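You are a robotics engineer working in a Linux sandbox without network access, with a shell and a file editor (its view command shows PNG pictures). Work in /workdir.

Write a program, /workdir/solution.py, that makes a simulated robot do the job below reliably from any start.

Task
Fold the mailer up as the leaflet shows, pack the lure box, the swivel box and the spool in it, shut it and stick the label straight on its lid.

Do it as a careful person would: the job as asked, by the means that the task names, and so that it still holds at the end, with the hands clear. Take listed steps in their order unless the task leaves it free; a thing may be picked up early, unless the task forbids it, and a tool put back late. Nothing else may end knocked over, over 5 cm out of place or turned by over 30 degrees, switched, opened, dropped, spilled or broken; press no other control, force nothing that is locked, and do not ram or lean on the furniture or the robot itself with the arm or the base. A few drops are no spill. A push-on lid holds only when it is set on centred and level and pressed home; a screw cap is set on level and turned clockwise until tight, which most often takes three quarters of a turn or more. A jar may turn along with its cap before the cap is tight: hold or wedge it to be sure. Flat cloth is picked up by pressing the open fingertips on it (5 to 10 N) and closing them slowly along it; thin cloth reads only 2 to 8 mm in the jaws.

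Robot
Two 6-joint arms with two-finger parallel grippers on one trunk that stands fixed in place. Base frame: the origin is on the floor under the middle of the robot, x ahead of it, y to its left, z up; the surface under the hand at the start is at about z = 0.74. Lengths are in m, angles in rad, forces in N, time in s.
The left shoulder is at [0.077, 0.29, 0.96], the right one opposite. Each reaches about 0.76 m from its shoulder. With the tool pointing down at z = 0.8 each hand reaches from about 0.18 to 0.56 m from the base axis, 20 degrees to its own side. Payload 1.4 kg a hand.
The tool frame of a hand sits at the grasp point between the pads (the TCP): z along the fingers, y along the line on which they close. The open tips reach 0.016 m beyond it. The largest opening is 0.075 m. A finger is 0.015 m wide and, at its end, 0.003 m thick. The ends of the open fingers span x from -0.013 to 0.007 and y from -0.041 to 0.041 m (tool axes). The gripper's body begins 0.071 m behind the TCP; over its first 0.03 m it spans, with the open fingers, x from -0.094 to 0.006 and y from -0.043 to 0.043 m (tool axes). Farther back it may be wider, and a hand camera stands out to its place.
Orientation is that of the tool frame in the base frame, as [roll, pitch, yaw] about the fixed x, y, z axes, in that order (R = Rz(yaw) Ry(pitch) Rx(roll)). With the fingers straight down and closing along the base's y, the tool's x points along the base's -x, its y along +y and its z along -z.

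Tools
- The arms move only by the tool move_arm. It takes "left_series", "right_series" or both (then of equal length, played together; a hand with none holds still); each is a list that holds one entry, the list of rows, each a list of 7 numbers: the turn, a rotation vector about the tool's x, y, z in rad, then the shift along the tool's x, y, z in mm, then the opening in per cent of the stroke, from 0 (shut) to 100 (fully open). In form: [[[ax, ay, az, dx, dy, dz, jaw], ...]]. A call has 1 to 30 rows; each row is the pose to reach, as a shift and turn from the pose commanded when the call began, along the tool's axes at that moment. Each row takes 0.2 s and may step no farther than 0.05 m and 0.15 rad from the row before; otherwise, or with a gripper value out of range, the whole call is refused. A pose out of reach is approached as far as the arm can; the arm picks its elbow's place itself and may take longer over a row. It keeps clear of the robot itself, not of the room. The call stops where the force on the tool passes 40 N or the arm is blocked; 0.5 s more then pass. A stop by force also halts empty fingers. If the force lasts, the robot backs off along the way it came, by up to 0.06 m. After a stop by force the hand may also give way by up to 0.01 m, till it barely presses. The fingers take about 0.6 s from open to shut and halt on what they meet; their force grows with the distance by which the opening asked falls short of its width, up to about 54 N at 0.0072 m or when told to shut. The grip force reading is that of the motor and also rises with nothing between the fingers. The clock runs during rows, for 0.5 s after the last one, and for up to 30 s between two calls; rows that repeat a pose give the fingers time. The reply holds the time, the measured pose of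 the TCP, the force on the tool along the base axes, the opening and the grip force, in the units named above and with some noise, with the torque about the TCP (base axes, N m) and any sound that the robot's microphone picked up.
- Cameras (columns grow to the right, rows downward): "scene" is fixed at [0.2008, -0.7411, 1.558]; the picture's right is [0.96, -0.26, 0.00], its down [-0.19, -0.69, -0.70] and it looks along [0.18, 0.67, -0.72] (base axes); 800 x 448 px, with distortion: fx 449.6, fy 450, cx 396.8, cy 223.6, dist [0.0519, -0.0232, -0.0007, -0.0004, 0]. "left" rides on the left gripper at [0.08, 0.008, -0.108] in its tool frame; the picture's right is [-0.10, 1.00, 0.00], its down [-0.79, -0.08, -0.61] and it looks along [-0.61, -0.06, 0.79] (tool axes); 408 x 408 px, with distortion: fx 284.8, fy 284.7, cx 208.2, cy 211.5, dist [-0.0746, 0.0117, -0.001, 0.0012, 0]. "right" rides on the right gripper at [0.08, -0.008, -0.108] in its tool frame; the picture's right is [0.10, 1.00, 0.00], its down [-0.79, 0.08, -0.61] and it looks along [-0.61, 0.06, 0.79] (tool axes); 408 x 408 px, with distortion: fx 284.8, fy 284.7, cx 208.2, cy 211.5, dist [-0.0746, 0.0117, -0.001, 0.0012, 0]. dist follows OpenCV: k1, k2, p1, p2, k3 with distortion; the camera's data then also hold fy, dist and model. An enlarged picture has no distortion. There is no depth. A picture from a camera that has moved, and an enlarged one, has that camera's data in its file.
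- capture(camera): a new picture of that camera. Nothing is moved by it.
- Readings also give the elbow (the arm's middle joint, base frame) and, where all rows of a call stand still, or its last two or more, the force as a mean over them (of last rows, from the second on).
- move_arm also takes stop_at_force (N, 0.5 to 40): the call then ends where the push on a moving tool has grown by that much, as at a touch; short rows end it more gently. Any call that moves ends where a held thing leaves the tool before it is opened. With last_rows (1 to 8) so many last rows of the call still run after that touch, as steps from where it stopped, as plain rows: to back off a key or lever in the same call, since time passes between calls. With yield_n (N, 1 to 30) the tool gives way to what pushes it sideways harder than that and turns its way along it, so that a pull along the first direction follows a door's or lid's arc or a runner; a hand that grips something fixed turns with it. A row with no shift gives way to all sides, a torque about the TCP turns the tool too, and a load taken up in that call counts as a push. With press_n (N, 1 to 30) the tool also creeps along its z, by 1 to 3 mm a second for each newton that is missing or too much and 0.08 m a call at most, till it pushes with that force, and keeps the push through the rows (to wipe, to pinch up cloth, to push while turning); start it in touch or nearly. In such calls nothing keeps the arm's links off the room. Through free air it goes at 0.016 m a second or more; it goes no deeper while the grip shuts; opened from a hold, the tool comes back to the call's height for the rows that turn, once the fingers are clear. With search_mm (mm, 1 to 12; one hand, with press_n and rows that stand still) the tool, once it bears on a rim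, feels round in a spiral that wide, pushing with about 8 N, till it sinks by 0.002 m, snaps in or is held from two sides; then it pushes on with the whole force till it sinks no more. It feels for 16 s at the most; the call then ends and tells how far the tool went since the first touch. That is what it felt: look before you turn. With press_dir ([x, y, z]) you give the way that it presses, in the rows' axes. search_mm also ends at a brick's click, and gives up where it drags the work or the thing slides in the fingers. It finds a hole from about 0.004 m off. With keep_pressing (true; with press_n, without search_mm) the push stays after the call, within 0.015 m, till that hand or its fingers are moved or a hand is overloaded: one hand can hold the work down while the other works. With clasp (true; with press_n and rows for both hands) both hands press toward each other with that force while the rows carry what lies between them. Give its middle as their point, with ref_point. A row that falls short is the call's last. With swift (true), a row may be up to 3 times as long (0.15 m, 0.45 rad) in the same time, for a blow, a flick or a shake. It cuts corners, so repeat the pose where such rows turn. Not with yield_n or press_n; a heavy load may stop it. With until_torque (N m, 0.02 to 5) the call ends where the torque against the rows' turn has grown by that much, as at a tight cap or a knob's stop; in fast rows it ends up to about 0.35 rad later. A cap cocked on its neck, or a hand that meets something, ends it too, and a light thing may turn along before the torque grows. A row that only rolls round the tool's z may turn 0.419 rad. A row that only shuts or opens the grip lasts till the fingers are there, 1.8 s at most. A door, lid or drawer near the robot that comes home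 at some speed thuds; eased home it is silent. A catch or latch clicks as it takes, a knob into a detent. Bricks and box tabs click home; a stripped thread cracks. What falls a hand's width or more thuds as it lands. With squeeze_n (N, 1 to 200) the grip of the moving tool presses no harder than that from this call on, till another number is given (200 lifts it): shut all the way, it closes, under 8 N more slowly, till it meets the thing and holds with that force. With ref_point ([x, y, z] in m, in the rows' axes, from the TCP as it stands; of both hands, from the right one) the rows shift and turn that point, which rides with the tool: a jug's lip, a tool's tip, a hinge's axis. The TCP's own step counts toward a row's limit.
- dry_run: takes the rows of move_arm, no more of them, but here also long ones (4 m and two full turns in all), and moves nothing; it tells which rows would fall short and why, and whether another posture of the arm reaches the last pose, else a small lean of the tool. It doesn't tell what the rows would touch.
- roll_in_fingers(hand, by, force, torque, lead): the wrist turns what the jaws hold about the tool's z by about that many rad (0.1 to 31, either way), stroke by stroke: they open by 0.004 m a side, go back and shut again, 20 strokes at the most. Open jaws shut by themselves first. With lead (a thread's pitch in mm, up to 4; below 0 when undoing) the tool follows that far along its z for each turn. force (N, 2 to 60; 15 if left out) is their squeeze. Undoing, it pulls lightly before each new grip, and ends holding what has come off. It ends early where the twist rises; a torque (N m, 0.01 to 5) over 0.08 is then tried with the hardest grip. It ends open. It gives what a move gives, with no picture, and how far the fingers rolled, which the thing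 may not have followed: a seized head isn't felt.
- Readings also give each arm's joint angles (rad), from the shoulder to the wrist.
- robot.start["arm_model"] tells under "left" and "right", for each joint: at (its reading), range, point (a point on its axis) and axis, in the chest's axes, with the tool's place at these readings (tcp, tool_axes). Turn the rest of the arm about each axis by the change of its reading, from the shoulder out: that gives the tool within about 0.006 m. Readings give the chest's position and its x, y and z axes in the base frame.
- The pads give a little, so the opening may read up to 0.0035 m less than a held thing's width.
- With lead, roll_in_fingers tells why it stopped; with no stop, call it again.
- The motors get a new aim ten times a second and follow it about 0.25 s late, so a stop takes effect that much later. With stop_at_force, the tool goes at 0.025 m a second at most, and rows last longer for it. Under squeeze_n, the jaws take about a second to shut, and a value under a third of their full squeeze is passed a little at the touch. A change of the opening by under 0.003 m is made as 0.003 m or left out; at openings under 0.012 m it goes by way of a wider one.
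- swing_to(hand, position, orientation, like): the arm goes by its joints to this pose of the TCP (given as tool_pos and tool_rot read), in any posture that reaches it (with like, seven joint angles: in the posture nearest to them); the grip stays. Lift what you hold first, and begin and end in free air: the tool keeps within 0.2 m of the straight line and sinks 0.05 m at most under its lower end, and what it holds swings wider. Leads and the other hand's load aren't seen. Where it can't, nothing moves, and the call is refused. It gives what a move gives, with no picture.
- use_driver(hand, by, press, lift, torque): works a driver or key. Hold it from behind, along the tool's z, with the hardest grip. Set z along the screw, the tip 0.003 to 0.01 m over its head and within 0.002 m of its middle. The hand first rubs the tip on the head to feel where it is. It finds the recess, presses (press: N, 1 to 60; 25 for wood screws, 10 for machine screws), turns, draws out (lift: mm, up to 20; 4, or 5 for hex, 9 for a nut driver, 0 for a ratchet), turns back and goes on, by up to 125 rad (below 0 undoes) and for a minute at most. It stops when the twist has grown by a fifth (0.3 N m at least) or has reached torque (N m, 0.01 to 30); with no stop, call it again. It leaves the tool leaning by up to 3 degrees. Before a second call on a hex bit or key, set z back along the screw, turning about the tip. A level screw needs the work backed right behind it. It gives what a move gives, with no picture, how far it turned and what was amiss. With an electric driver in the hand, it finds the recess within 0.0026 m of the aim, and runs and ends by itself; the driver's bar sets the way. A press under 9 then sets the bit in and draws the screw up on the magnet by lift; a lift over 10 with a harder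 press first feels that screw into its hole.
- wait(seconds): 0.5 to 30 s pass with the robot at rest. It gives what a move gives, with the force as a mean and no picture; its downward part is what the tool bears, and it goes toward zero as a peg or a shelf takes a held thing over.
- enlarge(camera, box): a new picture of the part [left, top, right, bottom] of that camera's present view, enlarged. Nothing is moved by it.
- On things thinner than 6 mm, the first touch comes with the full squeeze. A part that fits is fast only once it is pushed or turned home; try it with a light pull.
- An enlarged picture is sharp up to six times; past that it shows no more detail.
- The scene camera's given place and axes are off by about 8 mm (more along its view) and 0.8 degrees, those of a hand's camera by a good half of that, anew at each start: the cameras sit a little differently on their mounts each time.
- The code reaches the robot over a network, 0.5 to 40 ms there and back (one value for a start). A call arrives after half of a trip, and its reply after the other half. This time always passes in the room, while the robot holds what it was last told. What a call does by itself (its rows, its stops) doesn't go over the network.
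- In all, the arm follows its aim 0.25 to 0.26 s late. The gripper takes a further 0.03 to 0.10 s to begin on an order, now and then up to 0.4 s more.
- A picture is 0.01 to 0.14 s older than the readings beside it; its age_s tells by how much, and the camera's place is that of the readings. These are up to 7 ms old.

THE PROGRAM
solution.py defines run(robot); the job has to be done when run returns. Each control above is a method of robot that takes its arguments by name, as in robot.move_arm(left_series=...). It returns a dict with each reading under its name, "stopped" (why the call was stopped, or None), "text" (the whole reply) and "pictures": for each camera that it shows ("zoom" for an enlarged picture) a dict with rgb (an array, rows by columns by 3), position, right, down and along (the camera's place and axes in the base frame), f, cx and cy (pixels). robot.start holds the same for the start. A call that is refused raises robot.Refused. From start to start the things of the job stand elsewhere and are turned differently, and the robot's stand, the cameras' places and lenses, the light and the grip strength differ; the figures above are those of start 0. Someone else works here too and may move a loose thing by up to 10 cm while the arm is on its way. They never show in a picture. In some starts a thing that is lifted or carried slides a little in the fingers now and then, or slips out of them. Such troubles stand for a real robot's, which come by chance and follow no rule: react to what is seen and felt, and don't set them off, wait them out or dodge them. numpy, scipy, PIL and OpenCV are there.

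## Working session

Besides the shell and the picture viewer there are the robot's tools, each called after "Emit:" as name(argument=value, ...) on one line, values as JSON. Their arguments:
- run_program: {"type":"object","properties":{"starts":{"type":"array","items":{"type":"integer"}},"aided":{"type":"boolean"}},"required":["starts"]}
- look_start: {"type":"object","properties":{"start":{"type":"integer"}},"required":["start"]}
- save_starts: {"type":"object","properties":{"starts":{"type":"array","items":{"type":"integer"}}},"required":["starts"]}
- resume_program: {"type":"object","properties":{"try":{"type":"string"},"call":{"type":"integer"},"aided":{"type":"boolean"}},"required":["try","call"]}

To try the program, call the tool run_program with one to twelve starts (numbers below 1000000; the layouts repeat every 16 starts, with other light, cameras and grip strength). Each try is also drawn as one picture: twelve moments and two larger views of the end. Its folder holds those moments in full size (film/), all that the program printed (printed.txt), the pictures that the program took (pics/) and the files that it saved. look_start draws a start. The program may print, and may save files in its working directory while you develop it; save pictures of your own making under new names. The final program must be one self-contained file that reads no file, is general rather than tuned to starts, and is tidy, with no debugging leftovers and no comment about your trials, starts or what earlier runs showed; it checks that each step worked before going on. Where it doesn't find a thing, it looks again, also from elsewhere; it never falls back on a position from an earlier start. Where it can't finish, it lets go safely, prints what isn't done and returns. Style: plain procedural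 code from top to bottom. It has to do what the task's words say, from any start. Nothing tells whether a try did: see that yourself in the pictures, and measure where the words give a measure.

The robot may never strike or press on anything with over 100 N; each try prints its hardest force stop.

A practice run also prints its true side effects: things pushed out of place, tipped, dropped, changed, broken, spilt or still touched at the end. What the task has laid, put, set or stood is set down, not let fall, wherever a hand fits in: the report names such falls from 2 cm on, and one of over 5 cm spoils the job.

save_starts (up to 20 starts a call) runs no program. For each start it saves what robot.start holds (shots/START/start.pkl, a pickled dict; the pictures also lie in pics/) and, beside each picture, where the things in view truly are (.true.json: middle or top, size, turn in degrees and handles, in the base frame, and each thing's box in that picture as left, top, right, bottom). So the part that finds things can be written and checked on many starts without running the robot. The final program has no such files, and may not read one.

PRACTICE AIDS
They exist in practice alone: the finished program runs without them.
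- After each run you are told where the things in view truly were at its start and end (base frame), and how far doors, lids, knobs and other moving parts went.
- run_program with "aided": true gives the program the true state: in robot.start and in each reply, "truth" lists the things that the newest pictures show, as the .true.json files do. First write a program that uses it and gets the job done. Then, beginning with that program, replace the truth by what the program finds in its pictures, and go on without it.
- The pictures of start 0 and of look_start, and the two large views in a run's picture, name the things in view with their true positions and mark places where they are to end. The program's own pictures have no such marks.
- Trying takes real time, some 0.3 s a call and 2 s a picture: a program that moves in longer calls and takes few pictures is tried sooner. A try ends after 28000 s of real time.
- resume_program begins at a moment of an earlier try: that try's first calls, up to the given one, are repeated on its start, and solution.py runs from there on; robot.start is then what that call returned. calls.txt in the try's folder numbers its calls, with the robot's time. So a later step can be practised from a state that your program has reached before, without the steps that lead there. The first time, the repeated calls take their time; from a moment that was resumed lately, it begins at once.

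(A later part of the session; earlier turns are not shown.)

View /workdir/v/scenes0.png

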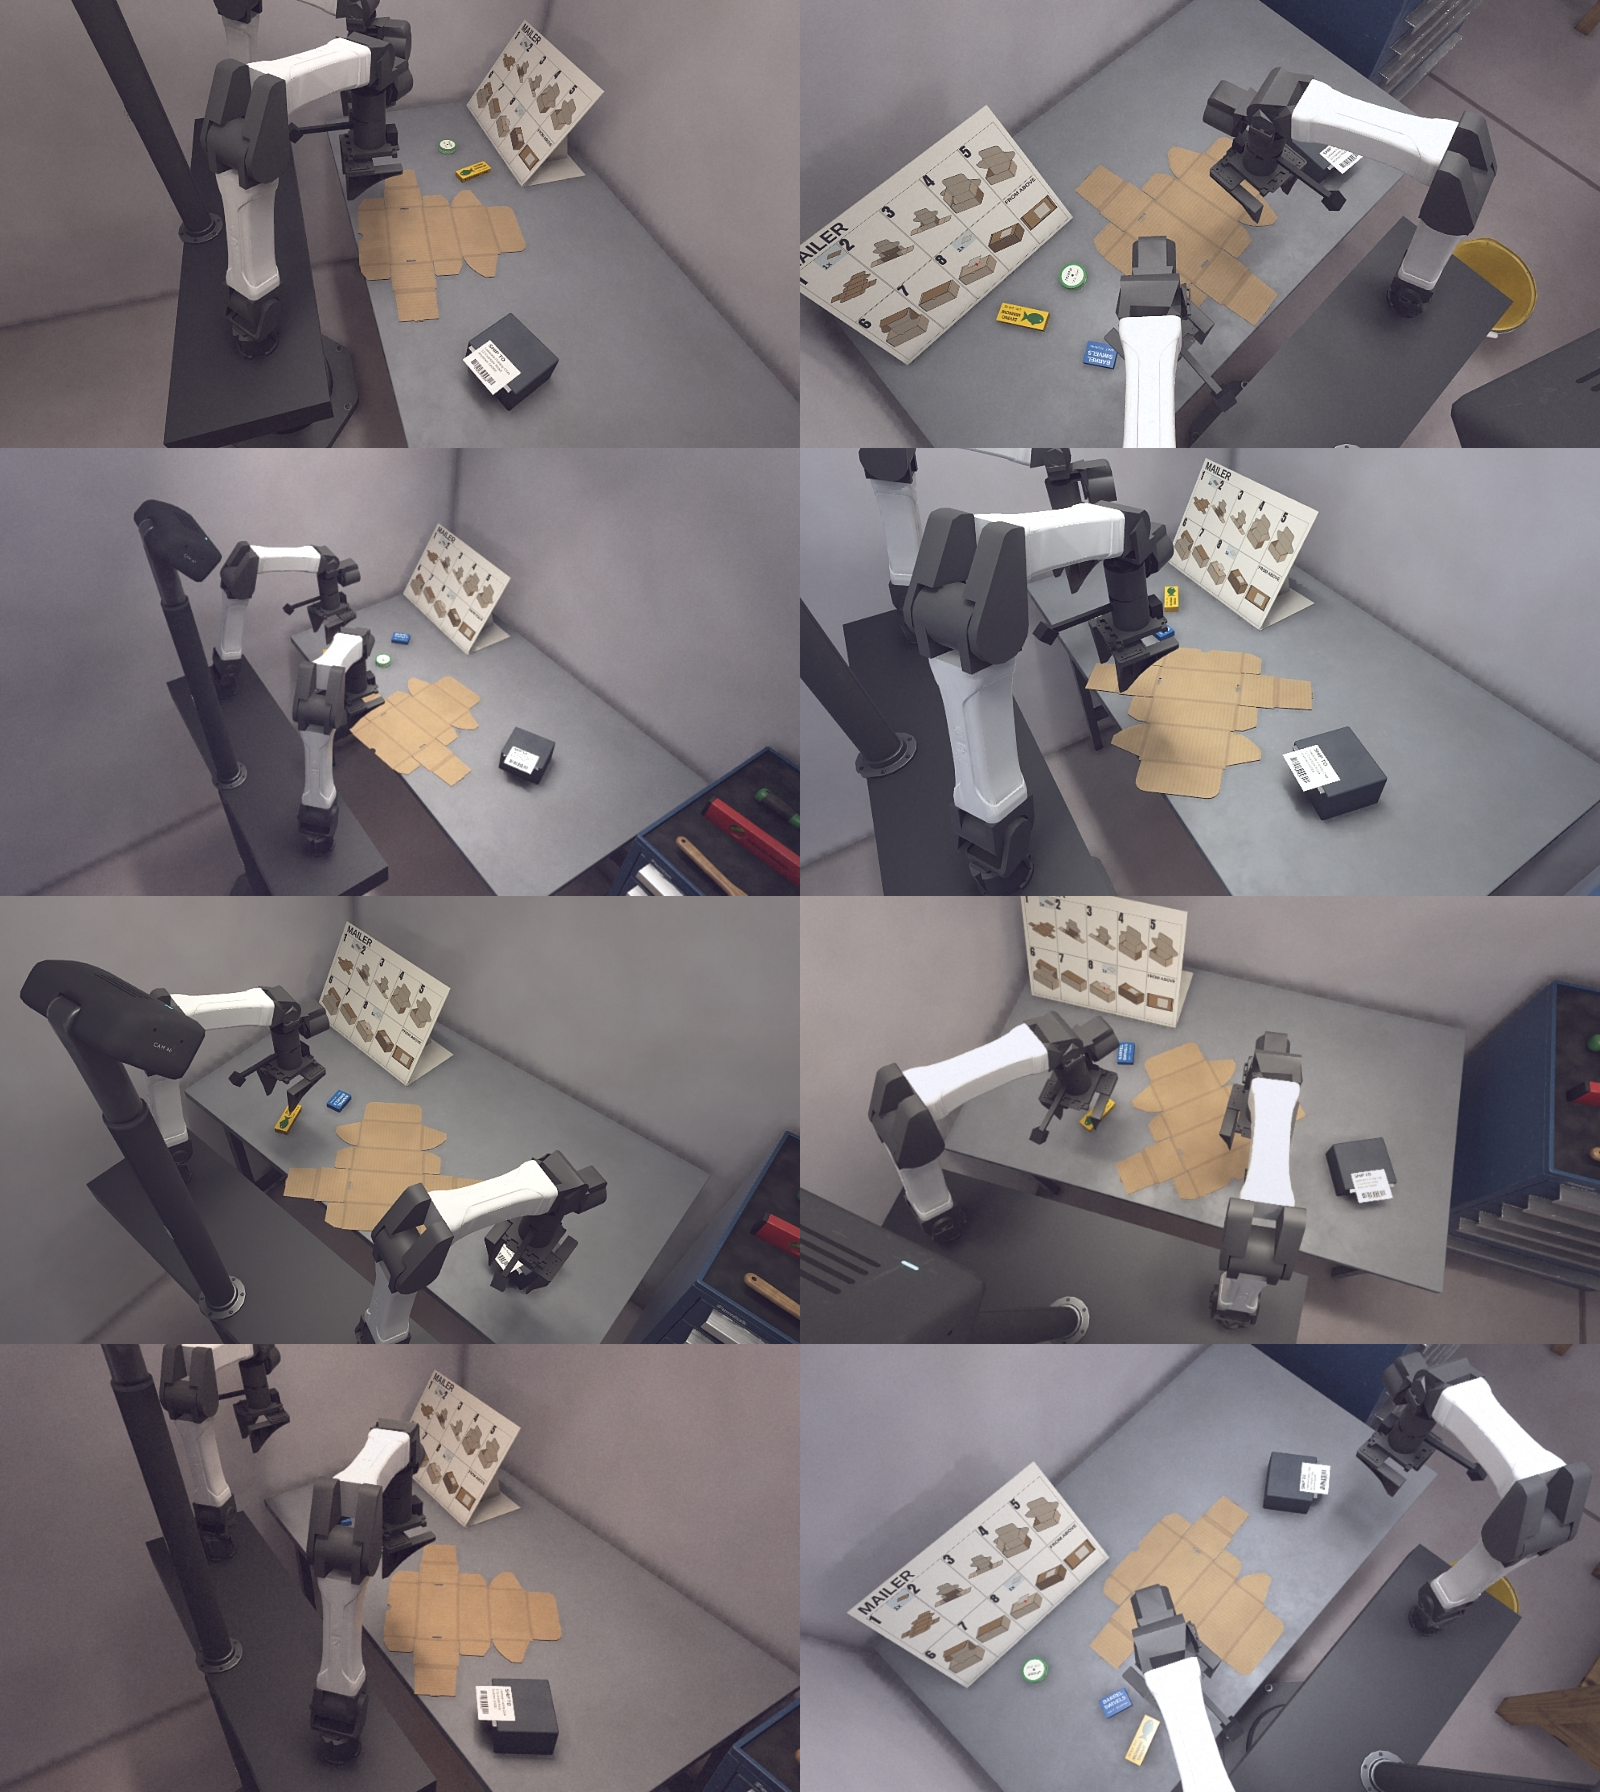

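View /workdir/v/scenes1.png

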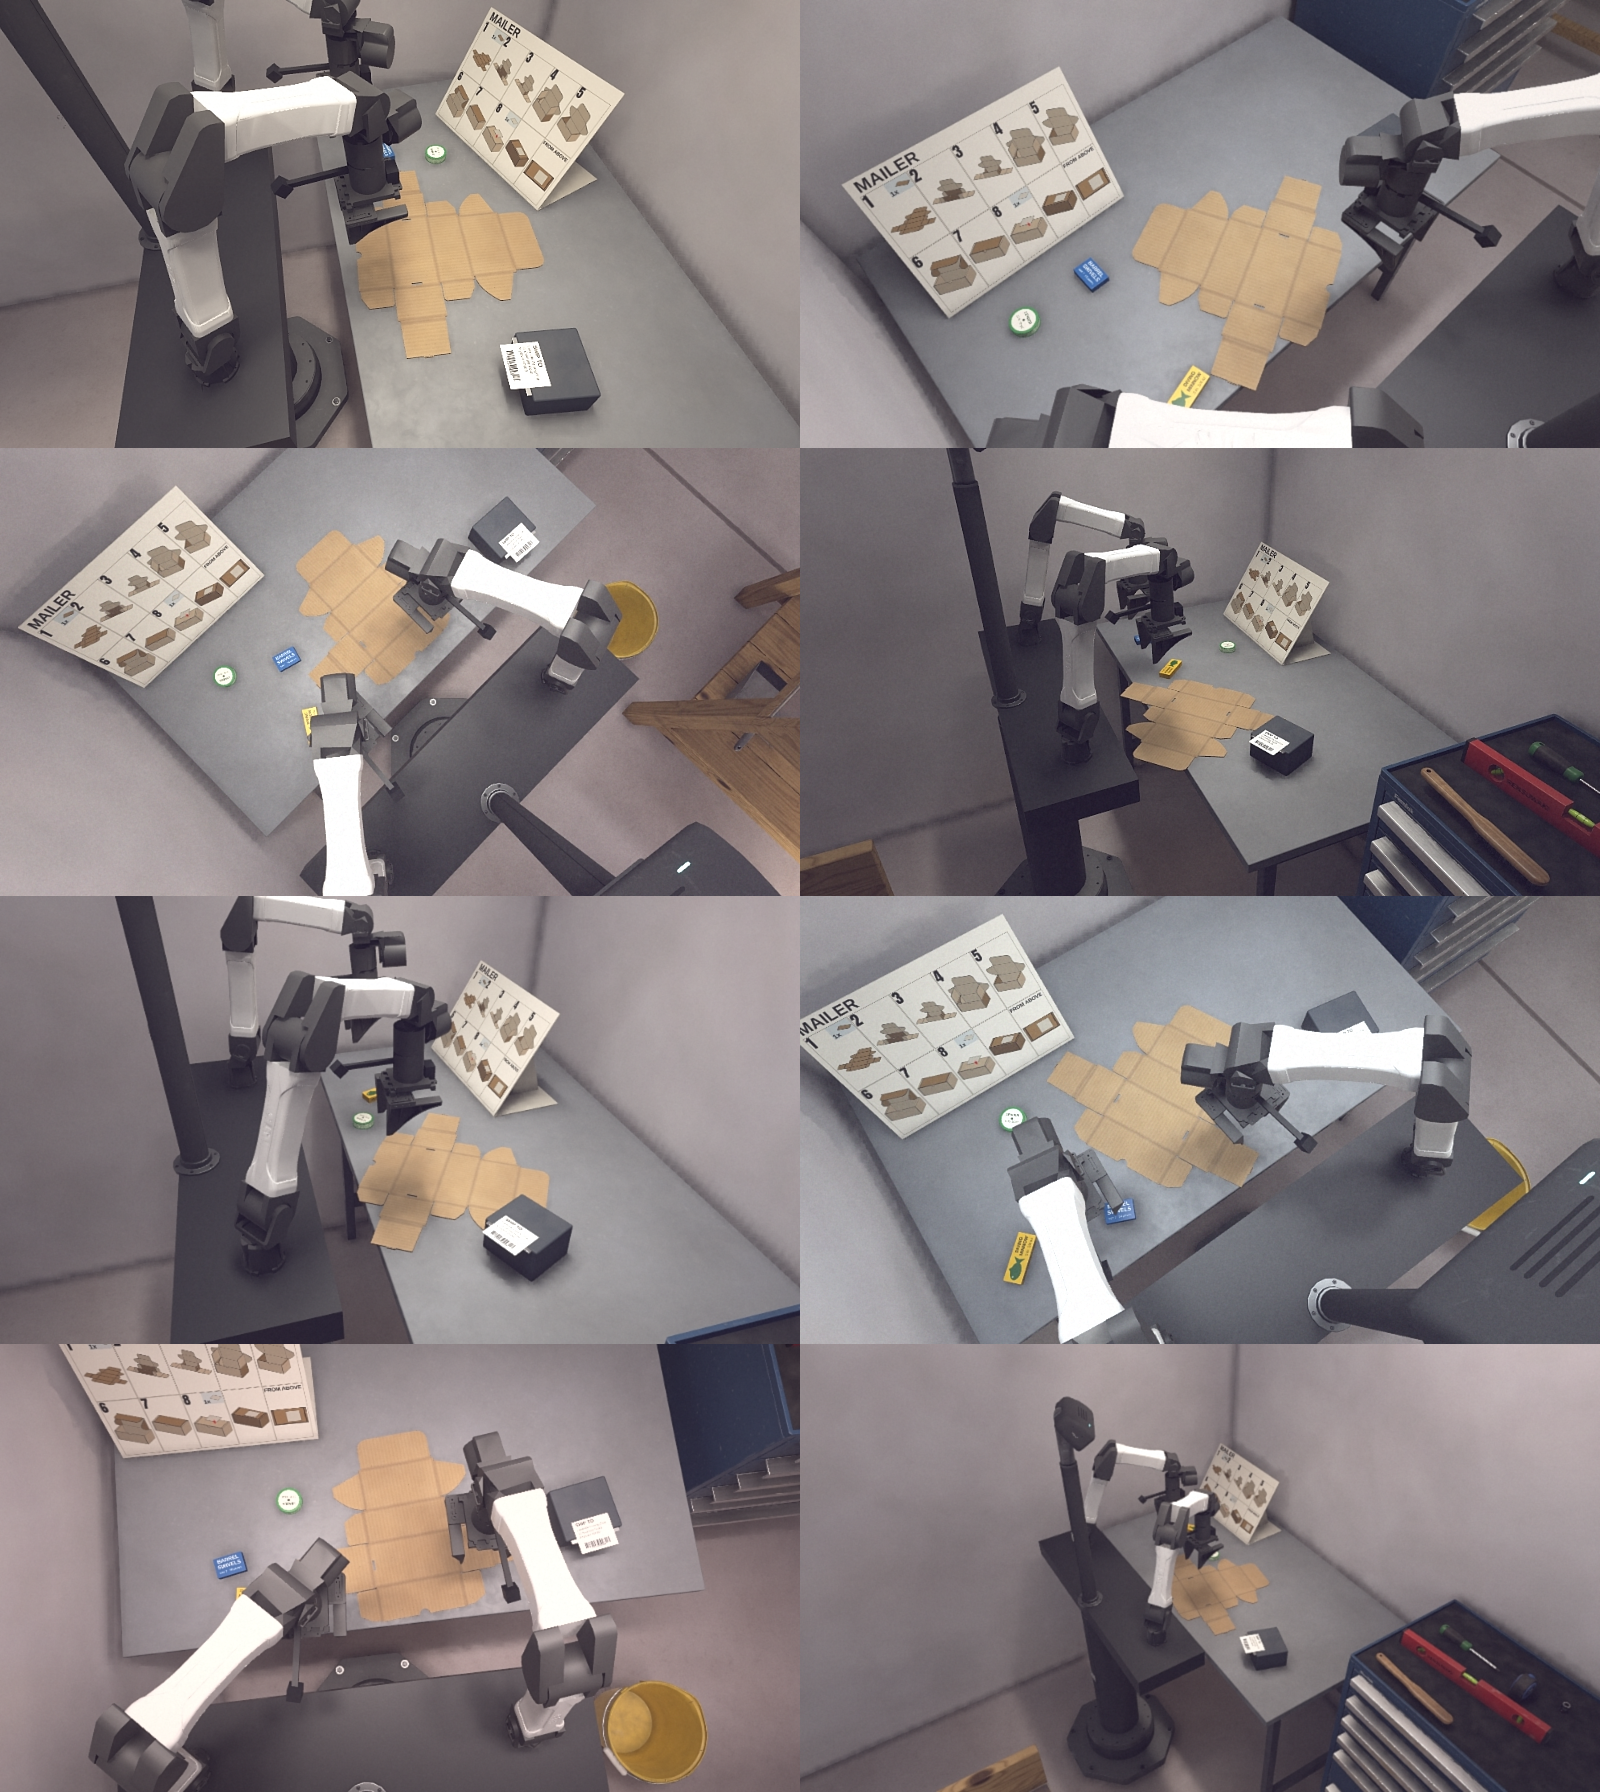

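```bash
cd /workdir; python3 -c "
import json
for i in range(16):
    d=json.load(open(f'shots/{i}/pics/000_scene.true.json'))
    print(i, ' | '.join(f\"{t['name']} {t.get('centre',t.get('top'))} {t.get('size')} {t.get('yaw')}\" for t in d['things'] if 'size' in t))
    print('    ', json.load(open(f'shots/{i}/pics/000_scene.json'))['position'])
"
```

```text
0 mailer [0.403, -0.021, 0.741] [0.186, 0.095, 0.003] -100.0 | lure box [0.64, 0.154, 0.748] [0.095, 0.036, 0.017] 14.0 | mailer inside [0.407, -0.022, 0.743] [0.142, 0.068] -100.0 | swivel box [0.357, 0.381, 0.748] [0.06, 0.042, 0.016] -87.0 | spool [0.608, 0.283, 0.748] [0.054, 0.054, 0.017] -90.0 | label [0.443, -0.424, 0.815] [0.076, 0.066, 0.0] -69.0
     [0.2008, -0.7411, 1.558]
1 mailer [0.478, -0.111, 0.741] [0.186, 0.095, 0.003] -173.0 | lure box [0.569, 0.213, 0.748] [0.095, 0.036, 0.017] 32.0 | mailer inside [0.479, -0.115, 0.743] [0.142, 0.068] -173.0 | swivel box [0.404, 0.155, 0.748] [0.06, 0.042, 0.016] 34.0 | spool [0.563, 0.09, 0.748] [0.054, 0.054, 0.017] -62.0 | label [0.341, -0.488, 0.815] [0.076, 0.066, 0.0] -94.0
     [0.1414, 0.1698, 1.8231]
2 mailer [0.468, -0.023, 0.741] [0.186, 0.095, 0.003] -80.0 | lure box [0.467, 0.388, 0.748] [0.095, 0.036, 0.017] -25.0 | mailer inside [0.472, -0.023, 0.743] [0.142, 0.068] -80.0 | swivel box [0.696, 0.338, 0.748] [0.06, 0.042, 0.016] -46.0 | spool [0.581, 0.271, 0.748] [0.054, 0.054, 0.017] 166.0 | label [0.647, -0.343, 0.815] [0.076, 0.066, 0.0] -63.0
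     [-0.194, -1.0197, 2.0992]
3 mailer [0.52, -0.037, 0.741] [0.186, 0.095, 0.003] 140.0 | lure box [0.631, 0.274, 0.748] [0.095, 0.036, 0.017] -120.0 | mailer inside [0.518, -0.04, 0.743] [0.142, 0.068] 140.0 | swivel box [0.541, 0.171, 0.748] [0.06, 0.042, 0.016] -83.0 | spool [0.429, 0.295, 0.748] [0.054, 0.054, 0.017] 16.0 | label [0.536, -0.369, 0.815] [0.076, 0.066, 0.0] -104.0
     [0.1337, -0.6795, 1.4909]
4 mailer [0.404, -0.016, 0.741] [0.186, 0.095, 0.003] -53.0 | lure box [0.395, 0.323, 0.748] [0.095, 0.036, 0.017] 23.0 | mailer inside [0.407, -0.014, 0.743] [0.142, 0.068] -53.0 | swivel box [0.53, 0.267, 0.748] [0.06, 0.042, 0.016] -169.0 | spool [0.555, 0.473, 0.748] [0.054, 0.054, 0.017] -144.0 | label [0.421, -0.354, 0.815] [0.076, 0.066, 0.0] -108.0 | label feeder [0.469, -0.369, 0.777] [0.12, 0.118, 0.075] -108.0
     [-0.1869, -0.5528, 1.9607]
5 mailer [0.428, -0.165, 0.741] [0.186, 0.095, 0.003] -49.0 | lure box [0.413, 0.134, 0.748] [0.095, 0.036, 0.017] -22.0 | mailer inside [0.431, -0.162, 0.743] [0.142, 0.068] -49.0 | swivel box [0.597, 0.122, 0.748] [0.06, 0.042, 0.016] 15.0 | spool [0.527, 0.292, 0.748] [0.054, 0.054, 0.017] 44.0 | label [0.396, -0.54, 0.815] [0.076, 0.066, 0.0] -66.0
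     [0.0445, -0.241, 1.8446]
6 mailer [0.448, -0.029, 0.741] [0.186, 0.095, 0.003] -126.0 | lure box [0.419, 0.305, 0.748] [0.095, 0.036, 0.017] 179.0 | mailer inside [0.451, -0.032, 0.743] [0.142, 0.068] -126.0 | swivel box [0.423, 0.408, 0.748] [0.06, 0.042, 0.016] 74.0 | spool [0.461, 0.221, 0.748] [0.054, 0.054, 0.017] 60.0 | label [0.357, -0.345, 0.815] [0.076, 0.066, 0.0] -123.0
     [-0.1506, -0.8406, 1.7493]
7 mailer [0.538, -0.045, 0.741] [0.186, 0.095, 0.003] 93.0 | lure box [0.337, 0.262, 0.748] [0.095, 0.036, 0.017] 108.0 | mailer inside [0.534, -0.045, 0.743] [0.142, 0.068] 93.0 | swivel box [0.433, 0.248, 0.748] [0.06, 0.042, 0.016] -110.0 | spool [0.616, 0.317, 0.748] [0.054, 0.054, 0.017] 53.0 | label [0.435, -0.435, 0.815] [0.076, 0.066, 0.0] -57.0 | label feeder [0.477, -0.408, 0.777] [0.12, 0.118, 0.075] -57.0
     [0.2434, 0.1913, 1.8605]
8 mailer [0.434, -0.073, 0.741] [0.186, 0.095, 0.003] -96.0 | lure box [0.389, 0.353, 0.748] [0.095, 0.036, 0.017] 65.0 | mailer inside [0.438, -0.073, 0.743] [0.142, 0.068] -96.0 | swivel box [0.439, 0.245, 0.748] [0.06, 0.042, 0.016] -84.0 | spool [0.568, 0.205, 0.748] [0.054, 0.054, 0.017] 86.0 | label [0.548, -0.396, 0.815] [0.076, 0.066, 0.0] -98.0
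     [0.2867, -0.656, 1.5728]
9 mailer [0.454, 0.016, 0.741] [0.186, 0.095, 0.003] -62.0 | lure box [0.375, 0.309, 0.748] [0.095, 0.036, 0.017] -74.0 | mailer inside [0.458, 0.018, 0.743] [0.142, 0.068] -62.0 | swivel box [0.678, 0.296, 0.748] [0.06, 0.042, 0.016] -179.0 | spool [0.677, 0.447, 0.748] [0.054, 0.054, 0.017] 168.0
     [0.1193, 0.515, 1.7378]
10 mailer [0.45, -0.128, 0.741] [0.186, 0.095, 0.003] -91.0 | lure box [0.391, 0.199, 0.748] [0.095, 0.036, 0.017] -32.0 | mailer inside [0.454, -0.128, 0.743] [0.142, 0.068] -91.0 | swivel box [0.563, 0.126, 0.748] [0.06, 0.042, 0.016] -105.0 | spool [0.643, 0.268, 0.748] [0.054, 0.054, 0.017] 64.0 | label [0.347, -0.492, 0.815] [0.076, 0.066, 0.0] -93.0
     [0.2768, 0.016, 1.9191]
11 mailer [0.464, -0.08, 0.741] [0.186, 0.095, 0.003] 133.0 | lure box [0.46, 0.147, 0.748] [0.095, 0.036, 0.017] -136.0 | mailer inside [0.461, -0.083, 0.743] [0.142, 0.068] 133.0 | swivel box [0.447, 0.373, 0.748] [0.06, 0.042, 0.016] 174.0 | spool [0.69, 0.203, 0.748] [0.054, 0.054, 0.017] 169.0 | label [0.515, -0.387, 0.815] [0.076, 0.066, 0.0] -68.0
     [-0.114, -1.3945, 1.7226]
12 mailer [0.422, -0.01, 0.741] [0.186, 0.095, 0.003] -121.0 | lure box [0.414, 0.343, 0.748] [0.095, 0.036, 0.017] 18.0 | mailer inside [0.426, -0.012, 0.743] [0.142, 0.068] -121.0 | swivel box [0.518, 0.367, 0.748] [0.06, 0.042, 0.016] -161.0 | spool [0.338, 0.221, 0.748] [0.054, 0.054, 0.017] 131.0 | label [0.492, -0.314, 0.815] [0.076, 0.066, 0.0] -64.0
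     [0.09, -1.0096, 1.5844]
13 mailer [0.461, 0.057, 0.741] [0.186, 0.095, 0.003] -154.0 | lure box [0.36, 0.432, 0.748] [0.095, 0.036, 0.017] -47.0 | mailer inside [0.462, 0.054, 0.743] [0.142, 0.068] -154.0 | swivel box [0.325, 0.223, 0.748] [0.06, 0.042, 0.016] -114.0 | spool [0.622, 0.305, 0.748] [0.054, 0.054, 0.017] -128.0 | label [0.33, -0.387, 0.815] [0.076, 0.066, 0.0] -100.0
     [0.1117, 0.192, 1.8519]
14 mailer [0.412, -0.145, 0.741] [0.186, 0.095, 0.003] -86.0 | lure box [0.366, 0.184, 0.748] [0.095, 0.036, 0.017] 83.0 | mailer inside [0.416, -0.144, 0.743] [0.142, 0.068] -86.0 | swivel box [0.439, 0.241, 0.748] [0.06, 0.042, 0.016] -79.0 | spool [0.565, 0.107, 0.748] [0.054, 0.054, 0.017] 86.0 | label [0.408, -0.506, 0.815] [0.076, 0.066, 0.0] -80.0
     [0.2167, -0.0752, 1.9084]
15 mailer [0.375, -0.062, 0.741] [0.186, 0.095, 0.003] -99.0 | lure box [0.56, 0.316, 0.748] [0.095, 0.036, 0.017] 125.0 | mailer inside [0.379, -0.062, 0.743] [0.142, 0.068] -99.0 | swivel box [0.45, 0.324, 0.748] [0.06, 0.042, 0.016] 16.0 | spool [0.543, 0.095, 0.748] [0.054, 0.054, 0.017] 102.0 | label [0.34, -0.455, 0.815] [0.076, 0.066, 0.0] -109.0
     [-0.5625, -1.5523, 2.2935]
```

```bash
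cd /workdir; cat > solution.py <<'EOF'
import numpy as np, cv2, time
def run(robot):
    def z(name, cam, box):
        r = robot.enlarge(camera=cam, box=box)
        p = r['pictures']['zoom']
        print(name, {k:(v if k!='rgb' else v.shape) for k,v in p.items()}, r['time'])
        cv2.imwrite(name+'.png', p['rgb'][:,:,::-1])
        return r
    r=z('leaf_all','scene',[30,50,340,330])
    print(r['text'])
    z('leaf_a','scene',[60,150,160,250])
    z('leaf_b','scene',[130,110,230,210])
    z('leaf_c','scene',[200,80,300,180])
    z('leaf_d','scene',[110,210,210,310])
    z('leaf_e','scene',[190,160,320,260])
    z('blank','scene',[320,160,560,400])
    z('hl','left',[0,0,408,408])
    z('hl2','left',[100,100,300,300])
    print(robot.start.get('truth'))
EOF
```

```text
(no output)
```

Emit:
run_program(starts=[9], aided=true)

```text
start 9: the program crashed; ended at 0 s after 1 calls; force stops 0; side effects: none; picture: runs/002_start9/film.png
truly, at the start (base frame, m): mailer middle [0.454, 0.016, 0.741], turned -62.0 degrees; lure box middle [0.375, 0.309, 0.748], turned -74.0 degrees; mailer inside top [0.458, 0.018, 0.743], turned -62.0 degrees; swivel box middle [0.678, 0.296, 0.748], turned -179.0 degrees; spool middle [0.677, 0.447, 0.748], turned 168.0 degrees; mailer front wall middle [0.38, -0.023, 0.741], turned to -0.0 degrees (shut 90.0, open 0.0); mailer left front ear middle [0.329, 0.075, 0.741], turned to -0.0 degrees (shut 90.0, open 0.0); mailer right front ear middle [0.434, -0.12, 0.741], turned to -0.0 degrees (shut 90.0, open 0.0); mailer left outer wall middle [0.393, 0.131, 0.741], turned to -0.0 degrees (shut 90.0, open 0.0); mailer right outer wall middle [0.515, -0.099, 0.741], turned to -0.0 degrees (shut 90.0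, open 0.0); mailer left wall top middle [0.374, 0.166, 0.741], turned to 0.0 degrees (shut 90.0, open 0.0); mailer right wall top middle [0.534, -0.134, 0.741], turned to 0.0 degrees (shut 90.0, open 0.0); mailer left inner wall middle [0.356, 0.2, 0.741], turned to 0.0 degrees (shut 90.0, open 0.0); mailer back wall middle [0.528, 0.056, 0.741], turned to -0.0 degrees (shut 90.0, open 0.0); mailer right inner wall middle [0.552, -0.168, 0.741], turned to 0.0 degrees (shut 90.0, open 0.0); mailer left back ear middle [0.475, 0.153, 0.741], turned to 0.0 degrees (shut 90.0, open 0.0)
truly, at the end (base frame, m): mailer middle [0.454, 0.016, 0.741], turned -62.0 degrees; lure box middle [0.375, 0.309, 0.748], turned -74.0 degrees; mailer inside top [0.458, 0.018, 0.743], turned -62.0 degrees; swivel box middle [0.678, 0.296, 0.748], turned -179.0 degrees; spool middle [0.677, 0.447, 0.748], turned 168.0 degrees; mailer front wall middle [0.38, -0.023, 0.741], turned to -0.0 degrees (shut 90.0, open 0.0); mailer left front ear middle [0.329, 0.075, 0.741], turned to -0.0 degrees (shut 90.0, open 0.0); mailer right front ear middle [0.434, -0.12, 0.741], turned to -0.0 degrees (shut 90.0, open 0.0); mailer left outer wall middle [0.393, 0.131, 0.741], turned to -0.0 degrees (shut 90.0, open 0.0); mailer right outer wall middle [0.515, -0.099, 0.741], turned to -0.0 degrees (shut 90.0, open 0.0); mailer left wall top middle [0.374, 0.166, 0.741], turned to 0.0 degrees (shut 90.0, open 0.0); mailer right wall top middle [0.534, -0.134, 0.741], turned to 0.0 degrees (shut 90.0, open 0.0); mailer left inner wall middle [0.356, 0.2, 0.741], turned to 0.0 degrees (shut 90.0, open 0.0); mailer back wall middle [0.528, 0.056, 0.741], turned to -0.0 degrees (shut 90.0, open 0.0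); mailer right inner wall middle [0.552, -0.168, 0.741], turned to 0.0 degrees (shut 90.0, open 0.0); mailer left back ear middle [0.475, 0.153, 0.741], turned to 0.0 degrees (shut 90.0, open 0.0)
truly, parts that move: mailer front wall turns from 90 (shut) to 0 (open) degrees: -0 at the start, -0 to -0 on the way, -0 at the end; mailer left front ear turns from 90 (shut) to 0 (open) degrees: -0 at the start, -0 to -0 on the way, -0 at the end; mailer right front ear turns from 90 (shut) to 0 (open) degrees: -0 at the start, -0 to -0 on the way, -0 at the end; mailer left outer wall turns from 90 (shut) to 0 (open) degrees: -0 at the start, -0 to -0 on the way, -0 at the end; mailer right outer wall turns from 90 (shut) to 0 (open) degrees: -0 at the start, -0 to -0 on the way, -0 at the end; mailer left wall top turns from 90 (shut) to 0 (open) degrees: 0 at the start, 0 to 0 on the way, 0 at the end; mailer right wall top turns from 90 (shut) to 0 (open) degrees: 0 at the start, 0 to 0 on the way, 0 at the end; mailer left inner wall turns from 90 (shut) to 0 (open) degrees: 0 at the start, 0 to 0 on the way, 0 at the end
Traceback (most recent call last):
  File "solution.py", line 9, in run
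    r=z('leaf_all','scene',[30,50,340,330])
  File "solution.py", line 6, in z
    print(name, {k:(v if k!='rgb' else v.shape) for k,v in p.items()}, r['time'])
                                                                       ~^^^^^^^^
KeyError: 'time'
```

```bash
cd /workdir; sed -i "s/, r\['time'\])/, list(r.keys()))/" solution.py; ls runs/*; cat runs/002_start9/calls.txt
```

```text
calls.txt
film
film.png
pics
printed.txt
solution.py
1 0.0 s enlarge
```

Emit:
run_program(starts=[9], aided=true)

```text
start 9: the program ran to its end; ended at 1 s after 9 calls; force stops 0; side effects: none; picture: runs/003_start9/film.png
truly, at the start (base frame, m): mailer middle [0.454, 0.016, 0.741], turned -62.0 degrees; lure box middle [0.375, 0.309, 0.748], turned -74.0 degrees; mailer inside top [0.458, 0.018, 0.743], turned -62.0 degrees; swivel box middle [0.678, 0.296, 0.748], turned -179.0 degrees; spool middle [0.677, 0.447, 0.748], turned 168.0 degrees; mailer front wall middle [0.38, -0.023, 0.741], turned to -0.0 degrees (shut 90.0, open 0.0); mailer left front ear middle [0.329, 0.075, 0.741], turned to -0.0 degrees (shut 90.0, open 0.0); mailer right front ear middle [0.434, -0.12, 0.741], turned to -0.0 degrees (shut 90.0, open 0.0); mailer left outer wall middle [0.393, 0.131, 0.741], turned to -0.0 degrees (shut 90.0, open 0.0); mailer right outer wall middle [0.515, -0.099, 0.741], turned to -0.0 degrees (shut 90.0, open 0.0); mailer left wall top middle [0.374, 0.166, 0.741], turned to 0.0 degrees (shut 90.0, open 0.0); mailer right wall top middle [0.534, -0.134, 0.741], turned to 0.0 degrees (shut 90.0, open 0.0); mailer left inner wall middle [0.356, 0.2, 0.741], turned to 0.0 degrees (shut 90.0, open 0.0); mailer back wall middle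 [0.528, 0.056, 0.741], turned to -0.0 degrees (shut 90.0, open 0.0); mailer right inner wall middle [0.552, -0.168, 0.741], turned to 0.0 degrees (shut 90.0, open 0.0); mailer left back ear middle [0.475, 0.153, 0.741], turned to 0.0 degrees (shut 90.0, open 0.0)
truly, at the end (base frame, m): mailer middle [0.454, 0.016, 0.741], turned -62.0 degrees; lure box middle [0.375, 0.309, 0.748], turned -74.0 degrees; mailer inside top [0.458, 0.018, 0.743], turned -62.0 degrees; swivel box middle [0.678, 0.296, 0.748], turned -179.0 degrees; spool middle [0.677, 0.447, 0.748], turned 168.0 degrees; mailer front wall middle [0.38, -0.023, 0.741], turned to -0.0 degrees (shut 90.0, open 0.0); mailer left front ear middle [0.329, 0.075, 0.741], turned to -0.0 degrees (shut 90.0, open 0.0); mailer right front ear middle [0.434, -0.12, 0.741], turned to -0.0 degrees (shut 90.0, open 0.0); mailer left outer wall middle [0.393, 0.131, 0.741], turned to -0.0 degrees (shut 90.0, open 0.0); mailer right outer wall middle [0.515, -0.099, 0.741], turned to -0.0 degrees (shut 90.0, open 0.0); mailer left wall top middle [0.374, 0.166, 0.741], turned to 0.0 degrees (shut 90.0, open 0.0); mailer right wall top middle [0.534, -0.134, 0.741], turned to 0.0 degrees (shut 90.0, open 0.0); mailer left inner wall middle [0.356, 0.2, 0.741], turned to 0.0 degrees (shut 90.0, open 0.0); mailer back wall middle [0.528, 0.056, 0.741], turned to -0.0 degrees (shut 90.0, open 0.0); mailer right inner wall middle [0.552, -0.168, 0.741], turned to 0.0 degrees (shut 90.0, open 0.0); mailer left back ear middle [0.475, 0.153, 0.741], turned to 0.0 degrees (shut 90.0, open 0.0)
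truly, parts that move: mailer front wall turns from 90 (shut) to 0 (open) degrees: -0 at the start, -0 to -0 on the way, -0 at the end; mailer left front ear turns from 90 (shut) to 0 (open) degrees: -0 at the start, -0 to -0 on the way, -0 at the end; mailer right front ear turns from 90 (shut) to 0 (open) degrees: -0 at the start, -0 to -0 on the way, -0 at the end; mailer left outer wall turns from 90 (shut) to 0 (open) degrees: -0 at the start, -0 to -0 on the way, -0 at the end; mailer right outer wall turns from 90 (shut) to 0 (open) degrees: -0 at the start, -0 to -0 on the way, -0 at the end; mailer left wall top turns from 90 (shut) to 0 (open) degrees: 0 at the start, 0 to 0 on the way, 0 at the end; mailer right wall top turns from 90 (shut) to 0 (open) degrees: 0 at the start, 0 to 0 on the way, 0 at the end; mailer left inner wall turns from 90 (shut) to 0 (open) degrees: 0 at the start, 0 to 0 on the way, 0 at the end
: -62.0}, {'name': 'swivel box', 'centre': [0.678, 0.296, 0.748], 'size': [0.06, 0.042, 0.016], 'yaw': -179.0, 'tilt': 0, 'foot_top_z': [0.74, 0.756]}, {'name': 'spool', 'centre': [0.677, 0.447, 0.748], 'size': [0.054, 0.054, 0.017], 'yaw': 168.0, 'tilt': 0, 'foot_top_z': [0.74, 0.757]}, {'name': 'mailer front wall', 'centre': [0.38, -0.023, 0.741], 'moves': 'turns', 'axis': [-0.47, 0.88, 0.0], 'pivot': [0.412, -0.006, 0.741], 'now': -0.0, 'shut_open': [90.0, 0.0]}, {'name': 'mailer left front ear', 'centre': [0.329, 0.075, 0.741], 'handles': [[0.326, 0.09, 0.741]], 'moves': 'turns', 'axis': [0.88, 0.47, 0.0], 'pivot': [0.337, 0.056, 0.741], 'now': -0.0, 'shut_open': [90.0, 0.0]}, {'name': 'mailer right front ear', 'centre': [0.434, -0.12, 0.741], 'handles': [[0.444, -0.132, 0.741]], 'moves': 'turns', 'axis': [-0.88, -0.47, 0.0], 'pivot': [0.422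, -0.103, 0.741], 'now': -0.0, 'shut_open': [90.0, 0.0]}, {'name': 'mailer left outer wall', 'centre': [0.393, 0.131, 0.741], 'moves': 'turns', 'axis': [0.88, 0.47, 0.0], 'pivot': [0.41, 0.098, 0.741], 'now': -0.0, 'shut_open': [90.0, 0.0]}, {'name': 'mailer right outer wall', 'centre': [0.515, -0.099, 0.741], 'moves': 'turns', 'axis': [-0.88, -0.47, 0.0], 'pivot': [0.498, -0.066, 0.741], 'now': -0.0, 'shut_open': [90.0, 0.0]}, {'name': 'mailer left wall top', 'centre': [0.374, 0.166, 0.741], 'moves': 'turns', 'axis': [0.88, 0.47, 0.0], 'pivot': [0.376, 0.163, 0.741], 'now': 0.0, 'shut_open': [90.0, 0.0]}, {'name': 'mailer right wall top', 'centre': [0.534, -0.134, 0.741], 'moves': 'turns', 'axis': [-0.88, -0.47, 0.0], 'pivot': [0.532, -0.131, 0.741], 'now': 0.0, 'shut_open': [90.0, 0.0]}, {'name': 'mailer left inner wall', 'centre': [0.356, 0.2, 0.741], 'handles': [[0.342, 0.225, 0.741]], 'moves': 'turns', 'axis': [0.88, 0.47, 0.0], 'pivot': [0.373, 0.169, 0.741], 'now': 0.0, 'shut_open': [90.0, 0.0]}, {'name': 'mailer back wall', 'centre': [0.528, 0.056, 0.741], 'moves': 'turns', 'axis': [0.47, -0.88, 0.0], 'pivot': [0.496, 0.039, 0.741], 'now': -0.0, 'shut_open': [90.0, 0.0]}, {'name': 'mailer right inner wall', 'centre': [0.552, -0.168, 0.741], 'handles': [[0.566, -0.193, 0.741]], 'moves': 'turns', 'axis': [-0.88, -0.47, 0.0], 'pivot': [0.536, -0.137, 0.741], 'now': 0.0, 'shut_open': [90.0, 0.0]}, {'name': 'mailer left back ear', 'centre': [0.475, 0.153, 0.741], 'handles': [[0.465, 0.164, 0.741]], 'moves': 'turns', 'axis': [0.88, 0.47, 0.0], 'pivot': [0.487, 0.135, 0.741], 'now': 0.0, 'shut_open': [90.0, 0.0]}]
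```

```bash
cd /workdir; ls runs/003_start9 runs/003_start9/pics; head -c 2500 runs/003_start9/printed.txt
```

```text
runs/003_start9:
blank.png
calls.txt
film
film.png
hl.png
hl2.png
leaf_a.png
leaf_all.png
leaf_b.png
leaf_c.png
leaf_d.png
leaf_e.png
pics
printed.txt
solution.py

runs/003_start9/pics:
000_left.json
000_left.png
000_right.json
000_right.png
000_scene.json
000_scene.png
001_zoom.json
001_zoom.png
002_zoom.json
002_zoom.png
003_zoom.json
003_zoom.png
004_zoom.json
004_zoom.png
005_zoom.json
005_zoom.png
006_zoom.json
006_zoom.png
007_zoom.json
007_zoom.png
008_zoom.json
008_zoom.png
009_zoom.json
009_zoom.png
leaf_all {'position': array([0.1193, 0.515 , 1.7378]), 'right': array([-0.6639, -0.7478,  0.    ]), 'down': array([-0.6076,  0.5393, -0.5831]), 'along': array([ 0.436 , -0.3871, -0.8124]), 'f': 912.3, 'cx': 644.3, 'cy': 277.3, 'age_s': 0.023, 'rgb': (448, 800, 3)} ['stopped', 'text', '1.61 times; it has an f, cx and cy of its own', 'truth', 'pictures']
1.61 times; it has an f, cx and cy of its own
leaf_a {'position': array([0.1193, 0.515 , 1.7378]), 'right': array([-0.6639, -0.7478,  0.    ]), 'down': array([-0.6076,  0.5393, -0.5831]), 'along': array([ 0.436 , -0.3871, -0.8124]), 'f': 2567.9, 'cx': 1681.3, 'cy': 329.3, 'age_s': 0.017, 'rgb': (448, 800, 3)} ['stopped', 'text', '4.53 times; it has an f, cx and cy of its own', 'truth', 'pictures']
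leaf_b {'position': array([0.1193, 0.515 , 1.7378]), 'right': array([-0.6639, -0.7478,  0.    ]), 'down': array([-0.6076,  0.5393, -0.5831]), 'along': array([ 0.436 , -0.3871, -0.8124]), 'f': 2559.6, 'cx': 1369.3, 'cy': 508.3, 'age_s': 0.043, 'rgb': (448, 800, 3)} ['stopped', 'text', '4.51 times; it has an f, cx and cy of its own', 'truth', 'pictures']
leaf_c {'position': array([0.1193, 0.515 , 1.7378]), 'right': array([-0.6639, -0.7478,  0.    ]), 'down': array([-0.6076,  0.5393, -0.5831]), 'along': array([ 0.436 , -0.3871, -0.8124]), 'f': 2553.4, 'cx': 1056.8, 'cy': 642.3, 'age_s': 0.037, 'rgb': (448, 800, 3)} ['stopped', 'text', '4.50 times; it has an f, cx and cy of its own', 'truth', 'pictures']
leaf_d {'position': array([0.1193, 0.515 , 1.7378]), 'right': array([-0.6639, -0.7478,  0.    ]), 'down': array([-0.6076,  0.5393, -0.5831]), 'along': array([ 0.436 , -0.3871, -0.8124]), 'f': 2559.6, 'cx': 1457.9, 'cy': 60.6, 'age_s': 0.02, 'rgb': (448, 800, 3)} ['stopped', 'text', '4.51 times; it has an f, cx and cy of its own', 'truth', 'pictures']
leaf_e {'position': array([0.1193, 0.515 , 1.7378]), 'right': array([-0.6639, -0.7478,  0.    ]), 'down': array([-0.6076,  0.5393, -0.5831]), 'along': array([ 0.436 , -0.3871, -0.8124]), 'f': 2549.3, 'cx': 1033.7, 'cy': 284.8, 'age_s': 0.047, 'rgb': (448, 800, 3)} ['stopped', 'text', '4.49 times; it has an f, cx and cy of its own', 'truth', 'pictures']
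blank {'position': array([0.1193, 0.515 , 1.7378]), 'right': array([-0.6639, -0.7478,  0.    ]), 'down': array([-0.6076,  0.5393, -0.5831]), 'along': array([ 0.436 , -0.3871, -0.8124]), 'f': 1063.5, 'cx': 319.3, 'cy': 118.9, 'age_s': 0.04, 'rgb': (448, 800, 3)} ['stopped', 'text', '1.87 times; it has an f, cx and cy of its o
```

View /workdir/runs/003_start9/leaf_all.png

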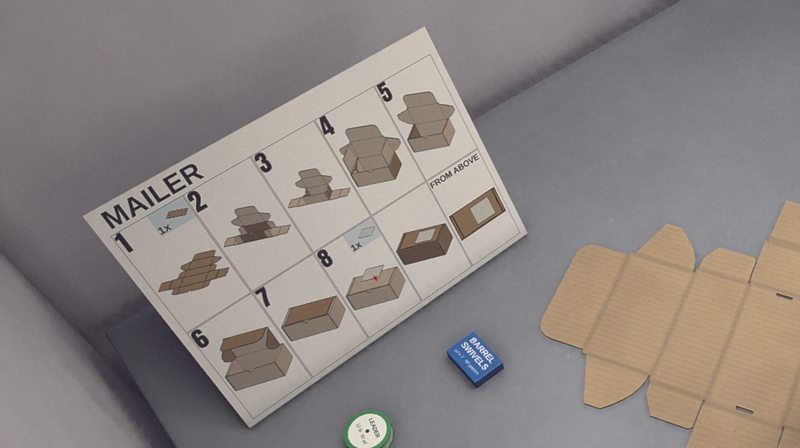

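```bash
cd /workdir; cat > /tmp/a.py <<'EOF'
import cv2, numpy as np, json
d='runs/003_start9/pics/'
def K(i):
    j=json.load(open(d+f'{i:03d}_zoom.json')); return np.array([[j['f'],0,j['cx']],[0,j['f'],j['cy']],[0,0,1]])
src=np.float32([[83,216],[425,27],[527,236],[250,428]])
W,H=1600,1080
dst=np.float32([[0,0],[W,0],[W,H],[0,H]])
H0=cv2.getPerspectiveTransform(src,dst)
out=cv2.warpPerspective(cv2.imread(d+'001_zoom.png'),H0,(W,H),flags=cv2.INTER_CUBIC)
for i in range(2,7):
    Hi=H0@K(1)@np.linalg.inv(K(i))
    im=cv2.imread(d+f'{i:03d}_zoom.png')
    w=cv2.warpPerspective(im,Hi,(W,H),flags=cv2.INTER_CUBIC)
    m=cv2.erode(cv2.warpPerspective(np.ones(im.shape[:2],np.uint8),Hi,(W,H)),np.ones((7,7)))>0
    out[m]=w[m]
cv2.imwrite('v/leaf.png',out)
EOF
python3 /tmp/a.py
```

```text
(no output)
```

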